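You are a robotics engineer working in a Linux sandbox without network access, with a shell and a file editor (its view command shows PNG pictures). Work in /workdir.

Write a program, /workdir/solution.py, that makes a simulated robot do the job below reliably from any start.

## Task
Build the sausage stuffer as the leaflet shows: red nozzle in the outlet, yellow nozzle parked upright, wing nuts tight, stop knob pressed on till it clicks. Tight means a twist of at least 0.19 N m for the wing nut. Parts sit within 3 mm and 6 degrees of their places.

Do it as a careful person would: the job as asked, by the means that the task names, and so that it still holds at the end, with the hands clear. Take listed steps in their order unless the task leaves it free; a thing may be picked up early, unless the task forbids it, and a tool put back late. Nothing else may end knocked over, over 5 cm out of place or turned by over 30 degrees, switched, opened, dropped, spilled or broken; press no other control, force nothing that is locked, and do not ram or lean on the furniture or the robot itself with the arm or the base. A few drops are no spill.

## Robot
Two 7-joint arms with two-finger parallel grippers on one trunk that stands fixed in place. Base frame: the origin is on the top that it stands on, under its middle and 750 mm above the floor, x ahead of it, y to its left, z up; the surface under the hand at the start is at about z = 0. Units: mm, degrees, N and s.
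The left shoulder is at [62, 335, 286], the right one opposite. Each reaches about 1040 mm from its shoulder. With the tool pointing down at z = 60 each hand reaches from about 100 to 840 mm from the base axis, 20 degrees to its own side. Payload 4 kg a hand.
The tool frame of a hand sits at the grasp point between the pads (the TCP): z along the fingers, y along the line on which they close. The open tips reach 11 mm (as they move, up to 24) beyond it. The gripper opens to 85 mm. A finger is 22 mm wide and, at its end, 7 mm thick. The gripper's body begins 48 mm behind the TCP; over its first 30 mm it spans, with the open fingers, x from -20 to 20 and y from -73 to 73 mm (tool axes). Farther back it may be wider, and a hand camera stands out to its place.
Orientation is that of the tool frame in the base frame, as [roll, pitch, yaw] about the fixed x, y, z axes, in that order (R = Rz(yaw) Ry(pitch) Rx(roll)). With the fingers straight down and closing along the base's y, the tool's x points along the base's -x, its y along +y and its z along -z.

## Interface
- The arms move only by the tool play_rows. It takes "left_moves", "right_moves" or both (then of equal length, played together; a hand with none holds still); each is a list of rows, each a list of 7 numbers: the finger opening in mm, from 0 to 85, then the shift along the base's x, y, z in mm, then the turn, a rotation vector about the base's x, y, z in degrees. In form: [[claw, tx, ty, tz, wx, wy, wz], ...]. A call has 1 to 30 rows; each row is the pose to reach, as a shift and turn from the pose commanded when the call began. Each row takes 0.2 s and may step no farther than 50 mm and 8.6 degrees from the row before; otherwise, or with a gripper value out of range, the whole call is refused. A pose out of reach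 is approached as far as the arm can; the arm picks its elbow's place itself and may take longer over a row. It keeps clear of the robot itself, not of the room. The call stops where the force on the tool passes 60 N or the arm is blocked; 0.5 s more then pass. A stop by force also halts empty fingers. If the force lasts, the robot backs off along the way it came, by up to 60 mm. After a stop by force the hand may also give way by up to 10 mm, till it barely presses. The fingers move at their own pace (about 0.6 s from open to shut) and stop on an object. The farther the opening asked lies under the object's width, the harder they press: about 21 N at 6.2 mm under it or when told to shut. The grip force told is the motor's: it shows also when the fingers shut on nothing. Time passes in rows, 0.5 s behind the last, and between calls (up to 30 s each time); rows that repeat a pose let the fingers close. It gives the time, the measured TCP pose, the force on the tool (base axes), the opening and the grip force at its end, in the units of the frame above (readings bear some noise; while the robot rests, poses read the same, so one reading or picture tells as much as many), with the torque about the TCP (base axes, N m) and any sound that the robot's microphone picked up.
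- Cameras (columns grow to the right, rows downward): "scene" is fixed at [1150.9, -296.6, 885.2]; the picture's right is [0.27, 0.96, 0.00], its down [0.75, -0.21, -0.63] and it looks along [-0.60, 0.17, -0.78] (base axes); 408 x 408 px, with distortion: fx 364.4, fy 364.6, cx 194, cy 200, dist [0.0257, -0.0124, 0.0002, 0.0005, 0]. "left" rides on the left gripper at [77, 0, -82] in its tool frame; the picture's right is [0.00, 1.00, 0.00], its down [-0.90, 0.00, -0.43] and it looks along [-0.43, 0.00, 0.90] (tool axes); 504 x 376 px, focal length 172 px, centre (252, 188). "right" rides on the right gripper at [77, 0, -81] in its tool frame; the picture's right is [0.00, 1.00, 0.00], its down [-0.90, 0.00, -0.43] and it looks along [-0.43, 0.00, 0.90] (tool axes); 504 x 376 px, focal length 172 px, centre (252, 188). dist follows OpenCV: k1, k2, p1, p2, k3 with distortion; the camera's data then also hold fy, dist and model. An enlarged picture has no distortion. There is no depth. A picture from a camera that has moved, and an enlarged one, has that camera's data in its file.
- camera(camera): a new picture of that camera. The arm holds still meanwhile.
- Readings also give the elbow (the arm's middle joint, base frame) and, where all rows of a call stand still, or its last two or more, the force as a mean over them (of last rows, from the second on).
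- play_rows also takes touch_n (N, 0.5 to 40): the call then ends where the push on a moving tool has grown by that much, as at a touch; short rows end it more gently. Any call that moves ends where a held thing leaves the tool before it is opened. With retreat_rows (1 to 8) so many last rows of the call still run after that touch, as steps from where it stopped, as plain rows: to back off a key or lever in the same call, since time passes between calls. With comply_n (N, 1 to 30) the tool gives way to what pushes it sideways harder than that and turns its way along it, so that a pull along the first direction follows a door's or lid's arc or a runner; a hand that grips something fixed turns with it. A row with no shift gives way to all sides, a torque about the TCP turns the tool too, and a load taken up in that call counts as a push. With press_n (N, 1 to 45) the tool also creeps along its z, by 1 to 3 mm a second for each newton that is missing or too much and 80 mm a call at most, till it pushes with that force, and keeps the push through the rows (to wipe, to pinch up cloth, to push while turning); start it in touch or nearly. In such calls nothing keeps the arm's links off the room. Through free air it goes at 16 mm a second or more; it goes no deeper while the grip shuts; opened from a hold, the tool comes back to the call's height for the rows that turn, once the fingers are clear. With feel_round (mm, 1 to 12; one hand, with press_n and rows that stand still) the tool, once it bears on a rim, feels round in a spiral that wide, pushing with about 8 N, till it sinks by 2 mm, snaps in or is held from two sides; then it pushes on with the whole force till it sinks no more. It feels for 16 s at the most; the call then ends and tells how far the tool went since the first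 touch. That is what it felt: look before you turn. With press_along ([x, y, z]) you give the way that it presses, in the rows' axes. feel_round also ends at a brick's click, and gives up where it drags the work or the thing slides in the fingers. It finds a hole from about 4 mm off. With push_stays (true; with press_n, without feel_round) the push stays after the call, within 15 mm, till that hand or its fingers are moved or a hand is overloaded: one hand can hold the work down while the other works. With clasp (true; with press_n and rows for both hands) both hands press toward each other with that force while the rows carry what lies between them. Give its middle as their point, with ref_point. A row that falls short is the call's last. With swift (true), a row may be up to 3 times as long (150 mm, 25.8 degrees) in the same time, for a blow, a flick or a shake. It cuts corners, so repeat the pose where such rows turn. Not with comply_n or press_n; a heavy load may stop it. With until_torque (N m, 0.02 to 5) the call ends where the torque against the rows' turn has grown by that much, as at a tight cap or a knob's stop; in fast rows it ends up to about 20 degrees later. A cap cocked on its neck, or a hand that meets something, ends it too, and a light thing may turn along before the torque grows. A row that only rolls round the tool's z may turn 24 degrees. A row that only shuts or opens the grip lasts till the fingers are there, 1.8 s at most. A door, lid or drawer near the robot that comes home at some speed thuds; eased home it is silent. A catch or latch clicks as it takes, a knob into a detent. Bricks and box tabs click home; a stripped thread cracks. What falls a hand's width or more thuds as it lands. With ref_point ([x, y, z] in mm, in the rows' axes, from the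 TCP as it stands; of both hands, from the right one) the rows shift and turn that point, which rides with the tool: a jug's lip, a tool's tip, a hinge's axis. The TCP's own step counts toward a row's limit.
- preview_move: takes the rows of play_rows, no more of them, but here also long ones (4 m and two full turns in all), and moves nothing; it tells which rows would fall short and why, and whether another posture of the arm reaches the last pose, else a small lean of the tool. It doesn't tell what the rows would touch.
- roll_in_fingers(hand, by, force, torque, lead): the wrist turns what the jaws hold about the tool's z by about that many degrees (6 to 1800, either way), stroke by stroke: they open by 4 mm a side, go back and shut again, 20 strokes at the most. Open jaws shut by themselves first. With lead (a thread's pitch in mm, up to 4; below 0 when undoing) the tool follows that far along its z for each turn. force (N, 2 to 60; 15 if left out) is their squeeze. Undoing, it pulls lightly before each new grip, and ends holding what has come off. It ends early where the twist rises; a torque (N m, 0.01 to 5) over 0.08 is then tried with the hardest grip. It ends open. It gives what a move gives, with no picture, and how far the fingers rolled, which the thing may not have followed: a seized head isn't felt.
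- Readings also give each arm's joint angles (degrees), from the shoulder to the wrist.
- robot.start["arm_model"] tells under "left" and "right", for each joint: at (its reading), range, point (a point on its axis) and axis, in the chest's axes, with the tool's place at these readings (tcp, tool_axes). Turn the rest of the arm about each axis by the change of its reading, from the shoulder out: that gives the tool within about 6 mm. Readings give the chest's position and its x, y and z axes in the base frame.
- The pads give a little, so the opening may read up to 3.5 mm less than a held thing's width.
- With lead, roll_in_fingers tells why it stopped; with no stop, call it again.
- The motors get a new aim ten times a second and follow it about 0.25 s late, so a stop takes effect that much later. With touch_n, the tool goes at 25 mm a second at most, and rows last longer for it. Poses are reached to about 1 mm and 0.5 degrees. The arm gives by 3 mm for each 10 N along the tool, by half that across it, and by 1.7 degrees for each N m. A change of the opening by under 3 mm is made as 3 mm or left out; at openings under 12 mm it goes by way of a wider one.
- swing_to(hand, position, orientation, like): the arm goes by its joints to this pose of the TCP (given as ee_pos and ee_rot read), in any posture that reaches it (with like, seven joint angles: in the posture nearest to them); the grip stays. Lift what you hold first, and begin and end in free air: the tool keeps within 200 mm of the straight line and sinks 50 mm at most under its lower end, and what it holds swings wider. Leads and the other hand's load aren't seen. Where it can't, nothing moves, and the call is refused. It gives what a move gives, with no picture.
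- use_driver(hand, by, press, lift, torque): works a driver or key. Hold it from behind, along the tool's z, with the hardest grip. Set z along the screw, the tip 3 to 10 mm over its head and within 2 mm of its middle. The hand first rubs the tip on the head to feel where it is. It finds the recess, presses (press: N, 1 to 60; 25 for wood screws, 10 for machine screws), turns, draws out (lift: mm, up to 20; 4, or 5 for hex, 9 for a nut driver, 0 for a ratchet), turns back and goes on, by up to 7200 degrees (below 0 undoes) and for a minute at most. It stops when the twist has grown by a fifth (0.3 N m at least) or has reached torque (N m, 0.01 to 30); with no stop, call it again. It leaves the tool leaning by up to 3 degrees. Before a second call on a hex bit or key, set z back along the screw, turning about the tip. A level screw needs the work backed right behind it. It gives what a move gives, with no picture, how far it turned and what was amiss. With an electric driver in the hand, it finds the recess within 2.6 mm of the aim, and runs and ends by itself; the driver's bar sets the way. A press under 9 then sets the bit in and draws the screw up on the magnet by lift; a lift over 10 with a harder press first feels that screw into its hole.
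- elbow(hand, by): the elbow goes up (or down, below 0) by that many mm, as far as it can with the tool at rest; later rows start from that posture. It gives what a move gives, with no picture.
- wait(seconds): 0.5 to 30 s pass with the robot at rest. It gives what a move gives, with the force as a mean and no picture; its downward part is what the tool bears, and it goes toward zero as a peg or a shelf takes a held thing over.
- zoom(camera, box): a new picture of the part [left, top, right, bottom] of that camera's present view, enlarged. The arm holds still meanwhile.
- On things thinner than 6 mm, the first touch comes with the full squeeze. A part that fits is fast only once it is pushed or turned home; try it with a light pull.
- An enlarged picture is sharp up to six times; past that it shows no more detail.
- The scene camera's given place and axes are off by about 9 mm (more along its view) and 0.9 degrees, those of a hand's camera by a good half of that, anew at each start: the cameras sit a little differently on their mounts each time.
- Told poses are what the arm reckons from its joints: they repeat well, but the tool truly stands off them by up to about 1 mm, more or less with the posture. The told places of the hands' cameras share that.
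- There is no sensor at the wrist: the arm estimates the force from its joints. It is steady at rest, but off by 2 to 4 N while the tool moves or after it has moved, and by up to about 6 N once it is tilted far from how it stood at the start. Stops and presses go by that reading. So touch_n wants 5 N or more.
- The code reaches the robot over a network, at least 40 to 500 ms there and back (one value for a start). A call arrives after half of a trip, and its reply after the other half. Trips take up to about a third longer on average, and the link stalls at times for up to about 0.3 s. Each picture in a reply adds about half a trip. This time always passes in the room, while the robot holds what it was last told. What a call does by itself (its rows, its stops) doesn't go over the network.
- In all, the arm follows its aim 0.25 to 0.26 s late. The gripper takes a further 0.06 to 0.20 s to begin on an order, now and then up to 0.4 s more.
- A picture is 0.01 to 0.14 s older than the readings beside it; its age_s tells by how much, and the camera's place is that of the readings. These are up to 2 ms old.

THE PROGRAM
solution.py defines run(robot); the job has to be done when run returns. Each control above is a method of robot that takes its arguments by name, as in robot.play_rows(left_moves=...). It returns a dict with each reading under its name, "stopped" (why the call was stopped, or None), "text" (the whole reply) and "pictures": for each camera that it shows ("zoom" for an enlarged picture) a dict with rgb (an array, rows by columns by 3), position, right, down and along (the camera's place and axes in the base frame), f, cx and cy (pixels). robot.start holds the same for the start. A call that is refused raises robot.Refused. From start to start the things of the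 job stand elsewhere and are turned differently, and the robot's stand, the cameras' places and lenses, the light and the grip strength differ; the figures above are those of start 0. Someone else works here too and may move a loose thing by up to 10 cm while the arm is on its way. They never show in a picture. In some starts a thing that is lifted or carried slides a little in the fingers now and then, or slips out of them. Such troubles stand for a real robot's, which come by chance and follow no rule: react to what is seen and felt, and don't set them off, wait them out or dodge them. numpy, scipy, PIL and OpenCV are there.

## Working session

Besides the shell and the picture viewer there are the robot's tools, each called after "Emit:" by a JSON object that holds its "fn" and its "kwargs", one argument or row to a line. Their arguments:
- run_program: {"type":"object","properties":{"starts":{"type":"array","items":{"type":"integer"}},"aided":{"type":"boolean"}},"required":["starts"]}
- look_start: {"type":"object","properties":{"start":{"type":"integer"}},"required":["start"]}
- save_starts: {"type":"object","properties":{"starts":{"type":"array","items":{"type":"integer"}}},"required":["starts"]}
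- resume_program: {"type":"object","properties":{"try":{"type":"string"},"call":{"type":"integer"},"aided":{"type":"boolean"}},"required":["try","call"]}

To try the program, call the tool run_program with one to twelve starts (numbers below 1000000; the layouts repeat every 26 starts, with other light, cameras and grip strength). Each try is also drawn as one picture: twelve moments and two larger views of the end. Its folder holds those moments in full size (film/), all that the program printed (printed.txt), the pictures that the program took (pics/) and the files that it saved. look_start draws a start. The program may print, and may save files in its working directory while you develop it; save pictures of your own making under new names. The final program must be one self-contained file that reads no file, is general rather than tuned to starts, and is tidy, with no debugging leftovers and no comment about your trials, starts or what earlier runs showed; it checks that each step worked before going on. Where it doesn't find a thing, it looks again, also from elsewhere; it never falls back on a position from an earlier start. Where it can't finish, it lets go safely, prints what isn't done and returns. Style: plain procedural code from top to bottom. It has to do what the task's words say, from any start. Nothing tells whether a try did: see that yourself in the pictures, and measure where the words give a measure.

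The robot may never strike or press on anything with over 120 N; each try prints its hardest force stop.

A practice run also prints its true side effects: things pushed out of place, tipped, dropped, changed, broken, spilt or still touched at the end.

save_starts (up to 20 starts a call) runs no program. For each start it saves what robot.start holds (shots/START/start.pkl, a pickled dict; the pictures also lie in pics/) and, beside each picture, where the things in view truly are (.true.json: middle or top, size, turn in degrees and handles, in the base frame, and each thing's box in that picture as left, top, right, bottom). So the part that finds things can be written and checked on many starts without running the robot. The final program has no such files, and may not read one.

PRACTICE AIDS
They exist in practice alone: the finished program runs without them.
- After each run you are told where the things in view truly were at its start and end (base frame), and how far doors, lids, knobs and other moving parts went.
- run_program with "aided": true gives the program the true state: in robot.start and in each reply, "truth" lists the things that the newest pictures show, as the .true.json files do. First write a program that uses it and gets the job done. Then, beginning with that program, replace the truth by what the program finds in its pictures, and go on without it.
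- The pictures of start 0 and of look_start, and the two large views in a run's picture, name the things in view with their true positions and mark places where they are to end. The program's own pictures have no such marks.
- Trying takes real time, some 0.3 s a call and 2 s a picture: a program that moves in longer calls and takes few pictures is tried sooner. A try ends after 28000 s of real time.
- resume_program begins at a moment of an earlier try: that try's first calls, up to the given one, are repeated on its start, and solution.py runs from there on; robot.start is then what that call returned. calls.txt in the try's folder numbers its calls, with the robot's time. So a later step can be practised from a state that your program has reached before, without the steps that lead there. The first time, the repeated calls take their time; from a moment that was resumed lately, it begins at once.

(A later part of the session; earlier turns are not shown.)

Emit:
{"fn": "run_program", "kwargs": {
  "starts": [209,222,224,225,200,202,203,205]
}}

```text
start 209: the program ran to its end; ended at 903 s after 448 calls; force stops 0; side effects: none; picture: runs/032_start209/film.png
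truly, at the start (base frame, mm): barrel gasket middle [719.0, -259.0, 23.0], turned 135.0 degrees; stuffer barrel middle [501.0, -186.0, 72.0], turned -173.0 degrees; stuffer piston middle [626.0, -336.0, 104.0], turned 135.0 degrees; gear head middle [195.0, 199.0, 38.0], turned 153.0 degrees; thick washer middle [633.0, 4.0, 22.0], turned 135.0 degrees; thick washer middle [594.0, 43.0, 22.0], turned 135.0 degrees; stuffer crank middle [696.0, -102.0, 25.0], turned 135.0 degrees; wide nozzle middle [302.0, 313.0, 34.0], turned 169.0 degrees; thin nozzle middle [559.0, 158.0, 58.0], turned -131.0 degrees; nozzle fork middle [468.0, 169.0, 47.0], turned 135.0 degrees; wing nut middle [563.0, -127.0, 23.0], turned 46.0 degrees; wing nut middle [535.0, 60.0, 23.0], turned -161.0 degrees; stop knob middle [743.0, -345.0, 14.0], turned 162.0 degrees; sausage stuffer leaflet middle [402.0, -383.0, 133.0], turned 128.0 degrees; stuffer bed middle [409.0, -13.0, 113.0], turned 135.0 degrees; stuffer board middle [449.0, 11.0, 16.0], turned 135.0 degrees
truly, at the end (base frame, mm): barrel gasket middle [424.0, -27.0, 65.0], turned 156.0 degrees; stuffer barrel middle [424.0, -28.0, 128.0], turned -142.0 degrees; stuffer piston middle [423.0, -28.0, 167.0], turned -174.0 degrees; gear head middle [438.0, -42.0, 208.0], turned 135.0 degrees; thick washer middle [377.0, -74.0, 200.0], turned -166.0 degrees; thick washer middle [470.0, 19.0, 200.0], turned 148.0 degrees; stuffer crank middle [493.0, -98.0, 180.0], turned 135.0 degrees; wide nozzle middle [341.0, 55.0, 46.0], turned -126.0 degrees; thin nozzle middle [415.0, 66.0, 84.0], turned -26.0 degrees; nozzle fork middle [358.0, 38.0, 61.0], turned 135.0 degrees; wing nut middle [377.0, -75.0, 212.0], turned -142.0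 degrees; wing nut middle [471.0, 19.0, 212.0], turned 138.0 degrees; stop knob middle [423.0, -28.0, 261.0], turned -124.0 degrees; sausage stuffer leaflet middle [402.0, -383.0, 133.0], turned 128.0 degrees
end 903

start 222: the program ran to its end; ended at 964 s after 453 calls; force stops 0; side effects: none; picture: runs/032_start222/film.png
truly, at the start (base frame, mm): barrel gasket middle [755.0, -224.0, 23.0], turned 135.0 degrees; stuffer barrel middle [594.0, -114.0, 72.0], turned -28.0 degrees; stuffer piston middle [661.0, -300.0, 104.0], turned 135.0 degrees; gear head middle [128.0, 172.0, 38.0], turned 41.0 degrees; thick washer middle [668.0, 39.0, 22.0], turned 135.0 degrees; thick washer middle [629.0, 78.0, 22.0], turned 135.0 degrees; stuffer crank middle [732.0, -66.0, 25.0], turned 135.0 degrees; wide nozzle middle [338.0, 348.0, 34.0], turned 169.0 degrees; thin nozzle middle [477.0, 312.0, 58.0], turned 55.0 degrees; nozzle fork middle [503.0, 204.0, 47.0], turned 135.0 degrees; wing nut middle [629.0, 4.0, 23.0], turned 88.0 degrees; wing nut middle [298.0, 148.0, 23.0], turned 3.0 degrees; stop knob middle [606.0, 188.0, 14.0], turned -140.0 degrees; sausage stuffer leaflet middle [454.0, -331.0, 133.0], turned 140.0 degrees; stuffer bed middle [445.0, 22.0, 113.0], turned 135.0 degrees; stuffer board middle [484.0, 46.0, 16.0], turned 135.0 degrees
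truly, at the end (base frame, mm): barrel gasket middle [460.0, 7.0, 65.0], turned -136.0 degrees; stuffer barrel middle [460.0, 7.0, 128.0], turned -10.0 degrees; stuffer piston middle [460.0, 8.0, 167.0], turned 170.0 degrees; gear head middle [474.0, -7.0, 208.0], turned 135.0 degrees; thick washer middle [413.0, -39.0, 200.0], turned -94.0 degrees; thick washer middle [507.0, 54.0, 200.0], turned -113.0 degrees; stuffer crank middle [530.0, -62.0, 180.0], turned 135.0 degrees; wide nozzle middle [377.0, 90.0, 46.0], turned -126.0 degrees; thin nozzle middle [451.0, 101.0, 84.0], turned 149.0 degrees; nozzle fork middle [394.0, 74.0, 61.0], turned -45.0 degrees; wing nut middle [506.0, 54.0, 212.0], turned -155.0 degrees; wing nut middle [413.0, -39.0, 212.0], turned -11.0 degrees; stop knob middle [460.0, 8.0, 261.0], turned 105.0 degrees; sausage stuffer leaflet middle [454.0, -331.0, 133.0], turned 140.0 degrees
end 964

start 224: the program ran to its end; ended at 977 s after 439 calls; force stops 0; side effects: none; picture: runs/032_start224/film.png
truly, at the start (base frame, mm): barrel gasket middle [754.0, -295.0, 23.0], turned 135.0 degrees; stuffer barrel middle [639.0, -217.0, 72.0], turned 20.0 degrees; stuffer piston middle [696.0, -378.0, 104.0], turned -45.0 degrees; gear head middle [293.0, 107.0, 38.0], turned 71.0 degrees; thick washer middle [668.0, -32.0, 22.0], turned 135.0 degrees; thick washer middle [629.0, 7.0, 22.0], turned 135.0 degrees; stuffer crank middle [732.0, -137.0, 25.0], turned 135.0 degrees; wide nozzle middle [338.0, 278.0, 34.0], turned 169.0 degrees; thin nozzle middle [114.0, 192.0, 70.0], turned 56.0 degrees; nozzle fork middle [503.0, 133.0, 47.0], turned 135.0 degrees; wing nut middle [641.0, 95.0, 11.0], turned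 -19.0 degrees; wing nut middle [585.0, 154.0, 8.0], turned 135.0 degrees; stop knob middle [832.0, -242.0, 26.0], turned 34.0 degrees; sausage stuffer leaflet middle [445.0, -423.0, 133.0], turned 135.0 degrees; stuffer bed middle [445.0, -49.0, 113.0], turned 135.0 degrees; stuffer board middle [484.0, -25.0, 16.0], turned 135.0 degrees
truly, at the end (base frame, mm): barrel gasket middle [459.0, -63.0, 65.0], turned 100.0 degrees; stuffer barrel middle [460.0, -63.0, 128.0], turned 34.0 degrees; stuffer piston middle [459.0, -64.0, 167.0], turned -17.0 degrees; gear head middle [474.0, -77.0, 208.0], turned 135.0 degrees; thick washer middle [413.0, -110.0, 200.0], turned -169.0 degrees; thick washer middle [507.0, -17.0, 200.0], turned 149.0 degrees; stuffer crank middle [529.0, -133.0, 180.0], turned 135.0 degrees; wide nozzle middle [377.0, 20.0, 46.0], turned -54.0 degrees; thin nozzle middle [451.0, 30.0, 84.0], turned 97.0 degrees; nozzle fork middle [394.0, 2.0, 61.0], turned 135.0 degrees; wing nut middle [413.0, -110.0, 212.0], turned -91.0 degrees; wing nut middle [506.0, -17.0, 212.0], turned -1.0 degrees; stop knob middle [459.0, -64.0, 261.0], turned 86.0 degrees; sausage stuffer leaflet middle [445.0, -423.0, 133.0], turned 135.0 degrees
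end 977

start 225: the program ran to its end; ended at 1143 s after 459 calls; force stops 0; side effects: none; picture: runs/032_start225/film.png
truly, at the start (base frame, mm): barrel gasket middle [755.0, -365.0, 23.0], turned 135.0 degrees; stuffer barrel middle [583.0, -242.0, 72.0], turned -159.0 degrees; stuffer piston middle [658.0, -418.0, 104.0], turned -33.0 degrees; gear head middle [155.0, 93.0, 38.0], turned -146.0 degrees; thick washer middle [668.0, -102.0, 22.0], turned 135.0 degrees; thick washer middle [629.0, -63.0, 22.0], turned 135.0 degrees; stuffer crank middle [732.0, -208.0, 25.0], turned 135.0 degrees; wide nozzle middle [338.0, 207.0, 34.0], turned 169.0 degrees; thin nozzle middle [409.0, 147.0, 70.0], turned 55.0 degrees; nozzle fork middle [503.0, 63.0, 47.0], turned 135.0 degrees; wing nut middle [474.0, 86.0, 23.0], turned 135.0 degrees; wing nut middle [240.0, -126.0, 11.0], turned -3.0 degrees; stop knob middle [347.0, -35.0, 26.0], turned -106.0 degrees; sausage stuffer leaflet middle [413.0, -463.0, 133.0], turned 129.0 degrees; stuffer bed middle [445.0, -119.0, 113.0], turned 135.0 degrees; stuffer board middle [484.0, -95.0, 16.0], turned 135.0 degrees
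truly, at the end (base frame, mm): barrel gasket middle [460.0, -133.0, 65.0], turned 114.0 degrees; stuffer barrel middle [459.0, -134.0, 128.0], turned -139.0 degrees; stuffer piston middle [459.0, -134.0, 167.0], turned 8.0 degrees; gear head middle [474.0, -148.0, 208.0], turned 135.0 degrees; thick washer middle [412.0, -180.0, 200.0], turned -167.0 degrees; thick washer middle [506.0, -87.0, 200.0], turned 159.0 degrees; stuffer crank middle [529.0, -204.0, 180.0], turned 135.0 degrees; wide nozzle middle [377.0, -51.0, 46.0], turned -34.0 degrees; thin nozzle middle [451.0, -41.0, 83.0], turned 98.0 degrees; nozzle fork middle [394.0, -68.0, 61.0], turned -45.0 degrees; wing nut middle [413.0, -181.0, 212.0], turned -56.0 degrees; wing nut middle [506.0, -87.0, 212.0], turned 54.0 degrees; stop knob middle [459.0, -134.0, 261.0], turned 133.0 degrees; sausage stuffer leaflet middle [413.0, -463.0, 133.0], turned 129.0 degrees
end 1143

start 200: the program ran to its end; ended at 913 s after 440 calls; force stops 0; side effects: none; picture: runs/032_start200/film.png
truly, at the start (base frame, mm): barrel gasket middle [719.0, -259.0, 23.0], turned 135.0 degrees; stuffer barrel middle [520.0, -119.0, 72.0], turned -153.0 degrees; stuffer piston middle [785.0, -178.0, 104.0], turned -58.0 degrees; gear head middle [225.0, 191.0, 38.0], turned -60.0 degrees; thick washer middle [633.0, 4.0, 22.0], turned 135.0 degrees; thick washer middle [594.0, 43.0, 22.0], turned 135.0 degrees; stuffer crank middle [696.0, -102.0, 25.0], turned 135.0 degrees; wide nozzle middle [302.0, 313.0, 34.0], turned 169.0 degrees; thin nozzle middle [506.0, 105.0, 70.0], turned -175.0 degrees; nozzle fork middle [468.0, 169.0, 47.0], turned 135.0 degrees; wing nut middle [262.0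, 6.0, 23.0], turned 43.0 degrees; wing nut middle [476.0, -217.0, 23.0], turned -160.0 degrees; stop knob middle [609.0, 131.0, 14.0], turned 21.0 degrees; stuffer bed middle [409.0, -13.0, 113.0], turned 135.0 degrees; sausage stuffer leaflet middle [399.0, -344.0, 133.0], turned 134.0 degrees; stuffer board middle [449.0, 11.0, 16.0], turned 135.0 degrees
truly, at the end (base frame, mm): barrel gasket middle [424.0, -28.0, 65.0], turned 46.0 degrees; stuffer barrel middle [424.0, -28.0, 128.0], turned -139.0 degrees; stuffer piston middle [424.0, -28.0, 167.0], turned -22.0 degrees; gear head middle [438.0, -43.0, 208.0], turned 135.0 degrees; thick washer middle [378.0, -75.0, 200.0], turned -167.0 degrees; thick washer middle [470.0, 18.0, 200.0], turned 158.0 degrees; stuffer crank middle [494.0, -99.0, 180.0], turned 135.0 degrees; wide nozzle middle [341.0, 55.0, 46.0], turned -128.0 degrees; thin nozzle middle [416.0, 65.0, 84.0], turned -66.0 degrees; nozzle fork middle [359.0, 37.0, 61.0], turned 135.0 degrees; wing nut middle [377.0, -75.0, 212.0], turned -15.0 degrees; wing nut middle [471.0, 18.0, 212.0], turned 21.0 degrees; stop knob middle [424.0, -28.0, 261.0], turned -68.0 degrees; sausage stuffer leaflet middle [399.0, -344.0, 133.0], turned 134.0 degrees
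end 913

start 202: the program ran to its end; ended at 939 s after 463 calls; force stops 0; side effects: none; picture: runs/032_start202/film.png
truly, at the start (base frame, mm): barrel gasket middle [755.0, -295.0, 23.0], turned 135.0 degrees; stuffer barrel middle [656.0, -227.0, 72.0], turned 168.0 degrees; stuffer piston middle [661.0, -371.0, 104.0], turned 135.0 degrees; gear head middle [166.0, 153.0, 38.0], turned -153.0 degrees; thick washer middle [668.0, -32.0, 22.0], turned 135.0 degrees; thick washer middle [629.0, 7.0, 22.0], turned 135.0 degrees; stuffer crank middle [732.0, -137.0, 25.0], turned 135.0 degrees; wide nozzle middle [338.0, 278.0, 34.0], turned 169.0 degrees; thin nozzle middle [292.0, 64.0, 70.0], turned 17.0 degrees; nozzle fork middle [503.0, 133.0, 47.0], turned 135.0 degrees; wing nut middle [539.0, 83.0, 23.0], turned 36.0 degrees; wing nut middle [318.0, 122.0, 23.0], turned 131.0 degrees; stop knob middle [506.0, -247.0, 26.0], turned -13.0 degrees; sausage stuffer leaflet middle [438.0, -396.0, 133.0], turned 133.0 degrees; stuffer bed middle [445.0, -49.0, 113.0], turned 135.0 degrees; stuffer board middle [484.0, -25.0, 16.0], turned 135.0 degrees
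truly, at the end (base frame, mm): barrel gasket middle [459.0, -63.0, 65.0], turned -133.0 degrees; stuffer barrel middle [459.0, -64.0, 128.0], turned -168.0 degrees; stuffer piston middle [459.0, -64.0, 167.0], turned 164.0 degrees; gear head middle [474.0, -77.0, 208.0], turned 135.0 degrees; thick washer middle [412.0, -110.0, 200.0], turned -166.0 degrees; thick washer middle [506.0, -16.0, 200.0], turned 155.0 degrees; stuffer crank middle [529.0, -133.0, 180.0], turned 135.0 degrees; wide nozzle middle [377.0, 20.0, 46.0], turned -68.0 degrees; thin nozzle middle [450.0, 30.0, 84.0], turned 63.0 degrees; nozzle fork middle [394.0, 2.0, 61.0], turned 135.0 degrees; wing nut middle [506.0, -17.0, 212.0], turned 10.0 degrees; wing nut middle [413.0, -110.0, 212.0], turned 162.0 degrees; stop knob middle [459.0, -64.0, 261.0], turned 41.0 degrees; sausage stuffer leaflet middle [438.0, -396.0, 133.0], turned 133.0 degrees
711 crank: it is not where it was seen
end 939

start 203: the program ran to its end; ended at 1065 s after 504 calls; force stops 0; side effects: none; picture: runs/032_start203/film.png
truly, at the start (base frame, mm): barrel gasket middle [754.0, -224.0, 23.0], turned 135.0 degrees; stuffer barrel middle [573.0, -68.0, 72.0], turned -32.0 degrees; stuffer piston middle [660.0, -264.0, 104.0], turned -139.0 degrees; gear head middle [221.0, 100.0, 38.0], turned -48.0 degrees; thick washer middle [668.0, 39.0, 22.0], turned 135.0 degrees; thick washer middle [629.0, 78.0, 22.0], turned 135.0 degrees; stuffer crank middle [732.0, -67.0, 25.0], turned 135.0 degrees; wide nozzle middle [338.0, 348.0, 34.0], turned 168.0 degrees; thin nozzle middle [441.0, 204.0, 70.0], turned 15.0 degrees; nozzle fork middle [503.0, 204.0, 47.0], turned 135.0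 degrees; wing nut middle [626.0, 181.0, 11.0], turned -19.0 degrees; wing nut middle [313.0, 191.0, 23.0], turned -134.0 degrees; stop knob middle [793.0, -135.0, 26.0], turned -102.0 degrees; sausage stuffer leaflet middle [440.0, -332.0, 133.0], turned 132.0 degrees; stuffer bed middle [445.0, 22.0, 113.0], turned 135.0 degrees; stuffer board middle [484.0, 46.0, 16.0], turned 135.0 degrees
truly, at the end (base frame, mm): barrel gasket middle [459.0, 8.0, 65.0], turned 126.0 degrees; stuffer barrel middle [460.0, 7.0, 128.0], turned -15.0 degrees; stuffer piston middle [459.0, 7.0, 167.0], turned -105.0 degrees; gear head middle [473.0, -7.0, 208.0], turned 135.0 degrees; thick washer middle [506.0, 54.0, 200.0], turned -146.0 degrees; thick washer middle [412.0, -39.0, 200.0], turned -173.0 degrees; stuffer crank middle [529.0, -63.0, 180.0], turned 135.0 degrees; wide nozzle middle [377.0, 90.0, 46.0], turned -127.0 degrees; thin nozzle middle [451.0, 101.0, 84.0], turned 56.0 degrees; nozzle fork middle [394.0, 73.0, 61.0], turned -46.0 degrees; wing nut middle [507.0, 53.0, 212.0], turned -115.0 degrees; wing nut middle [413.0, -40.0, 212.0], turned 40.0 degrees; stop knob middle [459.0, 7.0, 261.0], turned -76.0 degrees; sausage stuffer leaflet middle [440.0, -332.0, 133.0], turned 132.0 degrees
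292 washer 2: it is not where it was seen
364 nut 1: it is not where it was seen
end 1065

start 205: the program ran to its end; ended at 977 s after 474 calls; force stops 0; side effects: none; picture: runs/032_start205/film.png
truly, at the start (base frame, mm): barrel gasket middle [719.0, -259.0, 23.0], turned 135.0 degrees; stuffer barrel middle [597.0, -196.0, 72.0], turned 7.0 degrees; stuffer piston middle [626.0, -336.0, 104.0], turned 135.0 degrees; gear head middle [223.0, 107.0, 38.0], turned 45.0 degrees; thick washer middle [633.0, 4.0, 22.0], turned 135.0 degrees; thick washer middle [594.0, 43.0, 22.0], turned 135.0 degrees; stuffer crank middle [696.0, -102.0, 25.0], turned 135.0 degrees; wide nozzle middle [302.0, 313.0, 34.0], turned 169.0 degrees; thin nozzle middle [371.0, 322.0, 70.0], turned -118.0 degrees; nozzle fork middle [468.0, 169.0, 47.0], turned 135.0 degrees; wing nut middle [479.0, -138.0, 23.0], turned 64.0 degrees; wing nut middle [361.0, 159.0, 23.0], turned 178.0 degrees; stop knob middle [586.0, 148.0, 14.0], turned 11.0 degrees; stuffer bed middle [409.0, -13.0, 113.0], turned 135.0 degrees; sausage stuffer leaflet middle [415.0, -379.0, 133.0], turned 129.0 degrees; stuffer board middle [449.0, 11.0, 16.0], turned 135.0 degrees
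truly, at the end (base frame, mm): barrel gasket middle [424.0, -28.0, 65.0], turned -169.0 degrees; stuffer barrel middle [424.0, -28.0, 128.0], turned 26.0 degrees; stuffer piston middle [423.0, -28.0, 167.0], turned 178.0 degrees; gear head middle [438.0, -42.0, 208.0], turned 135.0 degrees; thick washer middle [377.0, -74.0, 200.0], turned -151.0 degrees; thick washer middle [470.0, 20.0, 200.0], turned 111.0 degrees; stuffer crank middle [493.0, -98.0, 180.0], turned 135.0 degrees; wide nozzle middle [341.0, 55.0, 46.0], turned -121.0 degrees; thin nozzle middle [416.0, 65.0, 84.0], turned -25.0 degrees; nozzle fork middle [358.0, 38.0, 61.0], turned -45.0 degrees; wing nut middle [377.0, -75.0, 212.0], turned -142.0 degrees; wing nut middle [471.0, 19.0, 212.0], turned 127.0 degrees; stop knob middle [423.0, -28.0, 261.0], turned -16.0 degrees; sausage stuffer leaflet middle [415.0, -379.0, 133.0], turned 129.0 degrees
end 977
```

```bash
cd /workdir && python3 an.py 032 | cut -c1-220; cat an.py
```

```text
== 032_start200 [440 913s] end cpu 139
   [386 812s] bed [-0.53 0.04 0.25 -0. -0. 0.08] 0.48 195.02
   gas 1.16/0.7/0, bar 1.07/0.4/0, pis 1.03/0.6/0, hea 0.98/0.6/0, was1 0.92/0.3/0, was2 0.94/1.1/0, <snap | stopp>, kno 0.91/0.6/1, cra 1.03/5.4/1, TAMP, cra 0.81/1.3/2, red 1.12/0.9/2, for 1.23/0.4/1, yel 1.09/0.7/0
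   strokes 1 1 1 1 1 1 1 1 1 1 1 2 2 2 2 2 2 2 2 2 2 | 2 1:53! 2:27! 1:1!
== 032_start202 [463 939s] end cpu 137
   [344 711s] confirm crank [-8.45 -2.07 2.78 0.04 1.92 -0.05] 0.06 [-202.88 -183.85 13.42 -70.39 -65.98 69.6 ]
   [344 711s] PRINT crank: it is not where it was seen
   [408 845s] bed [-0.54 0.19 0.18 -0. -0. 0.06] 0.42 157.99
   gas 1.21/1.1/0, bar 0.96/0.4/0, pis 0.85/0.5/0, hea 0.99/0.7/0, was1 0.97/0.6/0, was2 0.93/0.6/1, <snap>, kno 0.82/0.3/0, cra 1.02/7.5/2, TAMP, cra 0.80/1.1/2, (set yellow), red 1.13/0.4/3, for 1.21/0.4/0, yel 1.11/1.
   strokes 1 1 1 1 1 1 1 1 1 1 1 2 2 2 2 2 2 2 2 2 2 | 2:158 1:49! 2:41! 1:0!
== 032_start203 [504 1065s] end cpu 189
   [148 283s] confirm washer 2 [5.49 -0.22 8.63 -0.03 -0.04 0. ] 0.60 [-197.51 -175.9 8.02 -0.02 -0.01 0.63]
   [150 292s] confirm washer 2 [0.92 2.46 0.03 0.01 0.01 0. ] 0.54 [-196.27 -173.58 8.05 -0. -0. -7.54]
   [150 292s] PRINT washer 2: it is not where it was seen
   [187 364s] confirm nut 1 [0.8 -3.35 0.73 0.08 -0.5 -10.9 ] 0.00 [230.63 -26.18 0.06 0. -0.02 -99.61]
   [187 364s] PRINT nut 1: it is not where it was seen
   gas 1.20/0.9/0, bar 0.97/2.7/0, pis 0.84/1.1/0, hea 0.99/0.5/0, was1 0.95/1.0/0, was2 0.90/0.3/0, <snap | stopp>, kno 0.96/1.0/0, cra 0.98/4.2/2, TAMP, cra 0.76/0.9/2, red 1.12/1.4/3, for 1.16/1.0/1, yel 1.12/0.3/0
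   strokes 1 1 1 1 1 1 1 1 1 1 2 2 2 2 2 2 2 2 2 2 2 2:71! | 2:5! 1:72 2:2! 1:107! 2:0! 1:-0!
== 032_start205 [474 977s] end cpu 142
   gas 1.18/1.1/0, bar 1.07/0.3/0, pis 0.78/1.0/0, hea 0.87/0.1/0, was1 0.97/0.7/0, was2 0.93/0.5/0, (set nut), <snap>, kno 0.93/0.7/0, cra 0.95/4.9/3, TAMP, cra 0.76/1.0/2, red 1.12/0.6/3, for 1.21/1.7/2, yel 1.12/1.7/1
   strokes 1 1 1 1 1 1 1 1 1 1 2 2 2 2 2 2 2 2 2 2 2 | 2:90! 1:149 2:0! 1:32!
== 032_start209 [448 903s] end cpu 118
   [155 280s] confirm washer 2 [0.77 -0.21 7.9 -0.03 0.15 -0. ] 0.99 [-69.29 -170.44 7.73 -0.12 0.12 84.8 ]
   gas 1.20/0.8/0, bar 1.06/0.9/0, pis 0.88/2.0/0, hea 0.99/0.5/0, was1 0.96/0.5/0, was2 0.92/0.6/0, <snap>, kno 0.89/1.1/0, cra 0.93/5.1/2, TAMP, cra 0.79/0.8/2, red 1.13/1.2/3, for 1.22/1.5/2, yel 1.11/0.8/0
   strokes 1 1 1 1 1 1 1 1 1 1 2 2 2 2 2 2 2 2 2 2 2 | 2:85! 1:149 2:0! 1:37!
== 032_start222 [453 964s] end cpu 142
   [395 833s] bed [-0.81 0.2 0.2 -0. -0. 0.02] 0.51 216.52
   [422 890s] held fork [1.01 1.19 11.85] [0.05 -3.83 0.62] 1.32
   [425 898s] slide fork short 2.40 F [-1.6 -0.7 6.4] w 26.00
   [426 915s] play_rows the right tool went since the first touch: [-2.6, 2.9, -3.5]
   [427 916s] slide fork short -1.10 F [-3.7 -0.1 10.5] w 26.00
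   gas 1.19/1.7/1, bar 0.97/2.9/1, pis 0.78/1.1/0, hea 0.86/0.5/0, was1 0.98/0.1/0, was2 0.95/0.4/0, <snap>, kno 1.04/0.5/0, cra 1.01/4.6/2, TAMP, cra 0.79/1.5/2, red 1.11/0.6/3, for 1.15/2.1/3, yel 1.11/1.4/0
   strokes 1 1 1 1 1 1 1 1 1 1 1 2 2 2 2 2 2 2 2 2 2 | 2:169 1:53! 2:26! 1:2!
== 032_start224 [439 977s] end cpu 174
   [180 381s] held nut [-1.2 -0.03 0.11] [0.23 -1.8 -1.27] 0.61
   [182 385s] line nut 1 held [0.21 0.04 0.24] [0.05 0.11 -0.34] 0.62 bed [0. 0. 0.] 0.38
   [336 778s] held knob [-0.39 0.25 0.2 ] [-0.01 -0.26 -0. ] 0.68
   [354 813s] held crank [-0.98 0.28 0.99] [2.37 -2.96 -0.07] 0.85
   [371 853s] play_rows right hand out of reach, approached as far as the arm can: row 27 (row 27: the arm would meet the other arm; short by 6.0 mm and 2.0 degrees)
   [407 915s] held fork [0.63 0.25 3.65] [-0.36 -0.76 -0.4 ] 1.24
   gas 1.18/0.8/0, bar 0.89/3.2/1, bar 1.07/0.8/0, pis 0.82/0.7/0, hea 0.91/0.9/0, was1 0.93/0.5/0, was2 0.89/1.1/0, (set nut), <snap | stopp>, kno 0.86/0.5/0, cra 0.95/5.0/3, TAMP, cra 0.76/1.3/2, red 1.10/1.2/2, for 1.
   strokes 1:169 1 1 1 1 1 1 1 1 1 1 2 2 2 2 2 2 2 2 2 2 | 2 1:30! 2:35!
== 032_start225 [459 1143s] end cpu 201
   [122 277s] confirm washer 1 [-1.47 0.79 6.56 0.06 0.11 0. ] 1.04 [-124.94 -170.25 7.65 -0.01 0.07 10.44]
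   [133 299s] held washer [-3.49 -0.24 2.46] [1.12 -2.36 0.01] 0.91
   [141 317s] confirm washer 2 [0.91 1.08 7.06 -0.02 0.12 -0. ] 1.05 [-70.2 -170.07 7.59 -0.13 0.1 101.3 ]
   [151 336s] held washer [-2.54 -0.42 3.15] [0.85 -2.98 0.02] 0.90
   [169 380s] held nut [-0.49 -0.38 0.07] [-0.14 -0.4 -0.16] 0.65
   [243 603s] held nut [-0.05 -0.05 0.24] [-0.18 0.57 -0.57] 0.55
   [247 614s] held nut [0.01 0.08 0.14] [0.12 0.09 0.08] 0.62
   [399 1010s] bed [-0.35 0.51 0.03 -0. -0. 0.26] 0.50 196.43
   gas 1.20/1.2/1, bar 0.98/3.0/1, bar 1.08/0.5/0, pis 0.81/1.2/0, hea 0.93/0.1/0, was1 0.99/0.7/0, was2 0.96/0.4/0, (set nut), (set nut), <snap | stopp>, kno 0.90/0.6/0, cra 0.94/3.4/2, TAMP, cra 0.79/1.0/2, red 1.08/1.
   strokes 1 1 1 1 1 1 1 1 1 1 2 2 2 2 2 2 2 2 2 2 2 | 2:83! 1:153 2:1! 1:27!
# condensed anomalies of runs: python3 an.py 022 [starts]
import sys,glob,re,os
for d in sorted(glob.glob(f'/workdir/runs/{sys.argv[1]}_start*')):
    if len(sys.argv)>2 and d.split('start')[-1] not in sys.argv[2:]: continue
    if not os.path.exists(d+'/notes.txt'): continue
    L=[re.sub(' +',' ',l.rstrip()).replace('[ ','[') for l in open(d+'/notes.txt')]
    print('==',d.split('/')[-1],L[-1][:60] if L else '')
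    ins=[];tight=False;st=[];takes=[]
    for l in L:
        m=re.match(r'\[(\d+) (\d+)s\] (.*)',l)
        if not m: print(l[:200]); continue
        c,t,x=m.groups(); w=x.split(); show=False; fl=lambda s:[float(v) for v in re.findall(r'-?\d+\.\d*|-?\d+',s)]
        if w[0]=='PRINT' or 'out of reach' in x or 'since the first touch' in x or 'thud' in x or 'crack' in x or w[0] in('elbow',) or 'Traceback' in x: show=True
        if w[0]=='swing_to' and int(c)>4: show=True
        if w[0]=='found' and float(x.split('[')[0].split()[-1])<0.75: show=True
        if w[0]=='confirm':
            v=fl(x[x.index('['):]); show=v[6]<0.75 or max(map(abs,v[:3]))>5
        if w[0]=='held': v=fl(x[x.index('['):]); show=v[6]<0.7 or max(map(abs,v[:6]))>2.5
        if w[0]=='bed': v=fl(x); show=(v[6]<0.7 and v[7]>150) or max(map(abs,v[:6]))>2
        if w[0]=='line': v=fl(x[x.index('['):]); show=v[6]<0.65 or max(map(abs,v[:6]))>2
        if w[0]=='slide': v=fl(x[x.index('short'):]); show=v[0]>2 or max(map(abs,v[1:4]))>10
        if w[0]=='nut': v=fl(x[x.index('['):]); show=v[6]<0.85
        if w[0]=='rolled': v=fl(x); show=max(map(abs,v[:2]))>8
        if w[0]=='inspect':
            n=x.split(' gap')[0].split(); v=fl(x[x.index('gap'):]); ins.append('%s%s %s/%.1f/%.0f'%(n[1][:3],n[2] if len(n)>3 and n[2].isdigit() else '',n[-1][:4],v[0],v[1]))
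        if w[0]=='checkpoint' and w[1]=='tighten': st.append('|')
        if w[0]=='stroke': st.append('%s:%.0f%s'%(w[2],float(w[6]),'!' if w[7]=='True' else '') if float(w[6])<170 or w[7]=='True' else w[2])
        if w[0]=='tamp': ins.append('TAMP')
        if w[0]=='set': ins.append('(set %s)'%w[2])
        if 'heard' in x: ins.append('<'+x[x.index('heard')+7:][:12]+'>')
        if show: print('  ',l[:170])
    print('  ',', '.join(ins)); print('   strokes',' '.join(st))
```

View /workdir/runs/032_start225/film.png

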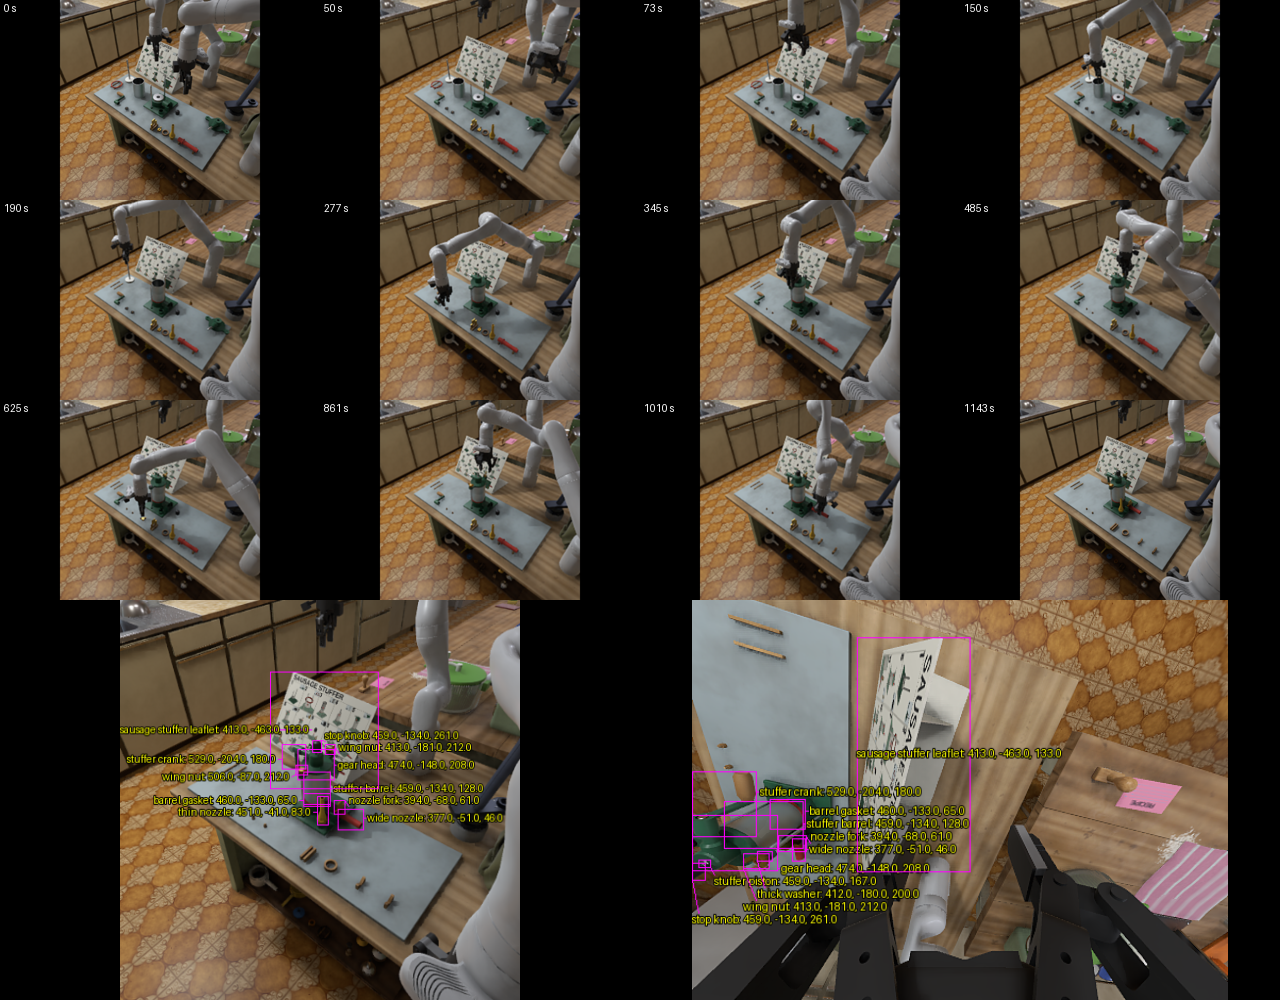

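```bash
cd /workdir; grep -E "rolled|stroke" runs/032_start205/notes.txt | tail -12 | cut -c1-200; ls pics | head -50
```

```text
[318 652s] rolled F [ 1.8 -4.3  0.6] moved [ 0.2 -0.4 -0.7] T [0.29, 0.07, 0.04]
[320 656s] stroke nut 2 turned 180.00 advance 180.10 False depth 0.46
[322 664s] rolled F [-1.3  0.8  1.7] moved [-0.1  0.3 -0.8] T [-0.08, -0.35, -0.08]
[324 669s] stroke nut 2 turned 179.70 advance 179.51 False depth -0.26
[326 679s] rolled F [-1.4 -1.5  1.7] moved [ 0.  -0.5 -0.4] T [0.08, -0.26, 0.05]
[328 681s] stroke nut 2 turned 96.40 advance 90.26 True depth -0.39
[333 700s] rolled F [-3.5  0.7  0.5] moved [-0.4  0.7 -0.1] T [-0.2, -0.15, 0.38]
[335 705s] stroke nut 1 turned 179.00 advance 149.17 False depth -0.42
[343 726s] rolled F [-0.6 -2.2  0.7] moved [-0.1  0.1 -0.1] T [0.09, -0.06, 0.45]
[345 728s] stroke nut 2 turned 11.00 advance 0.28 True depth -0.14
[350 743s] rolled F [-0.9 -1.1  1.2] moved [ 0.1  0.  -0.3] T [-0.03, -0.05, 0.26]
[352 745s] stroke nut 1 turned 42.90 advance 32.02 True depth -0.07
```

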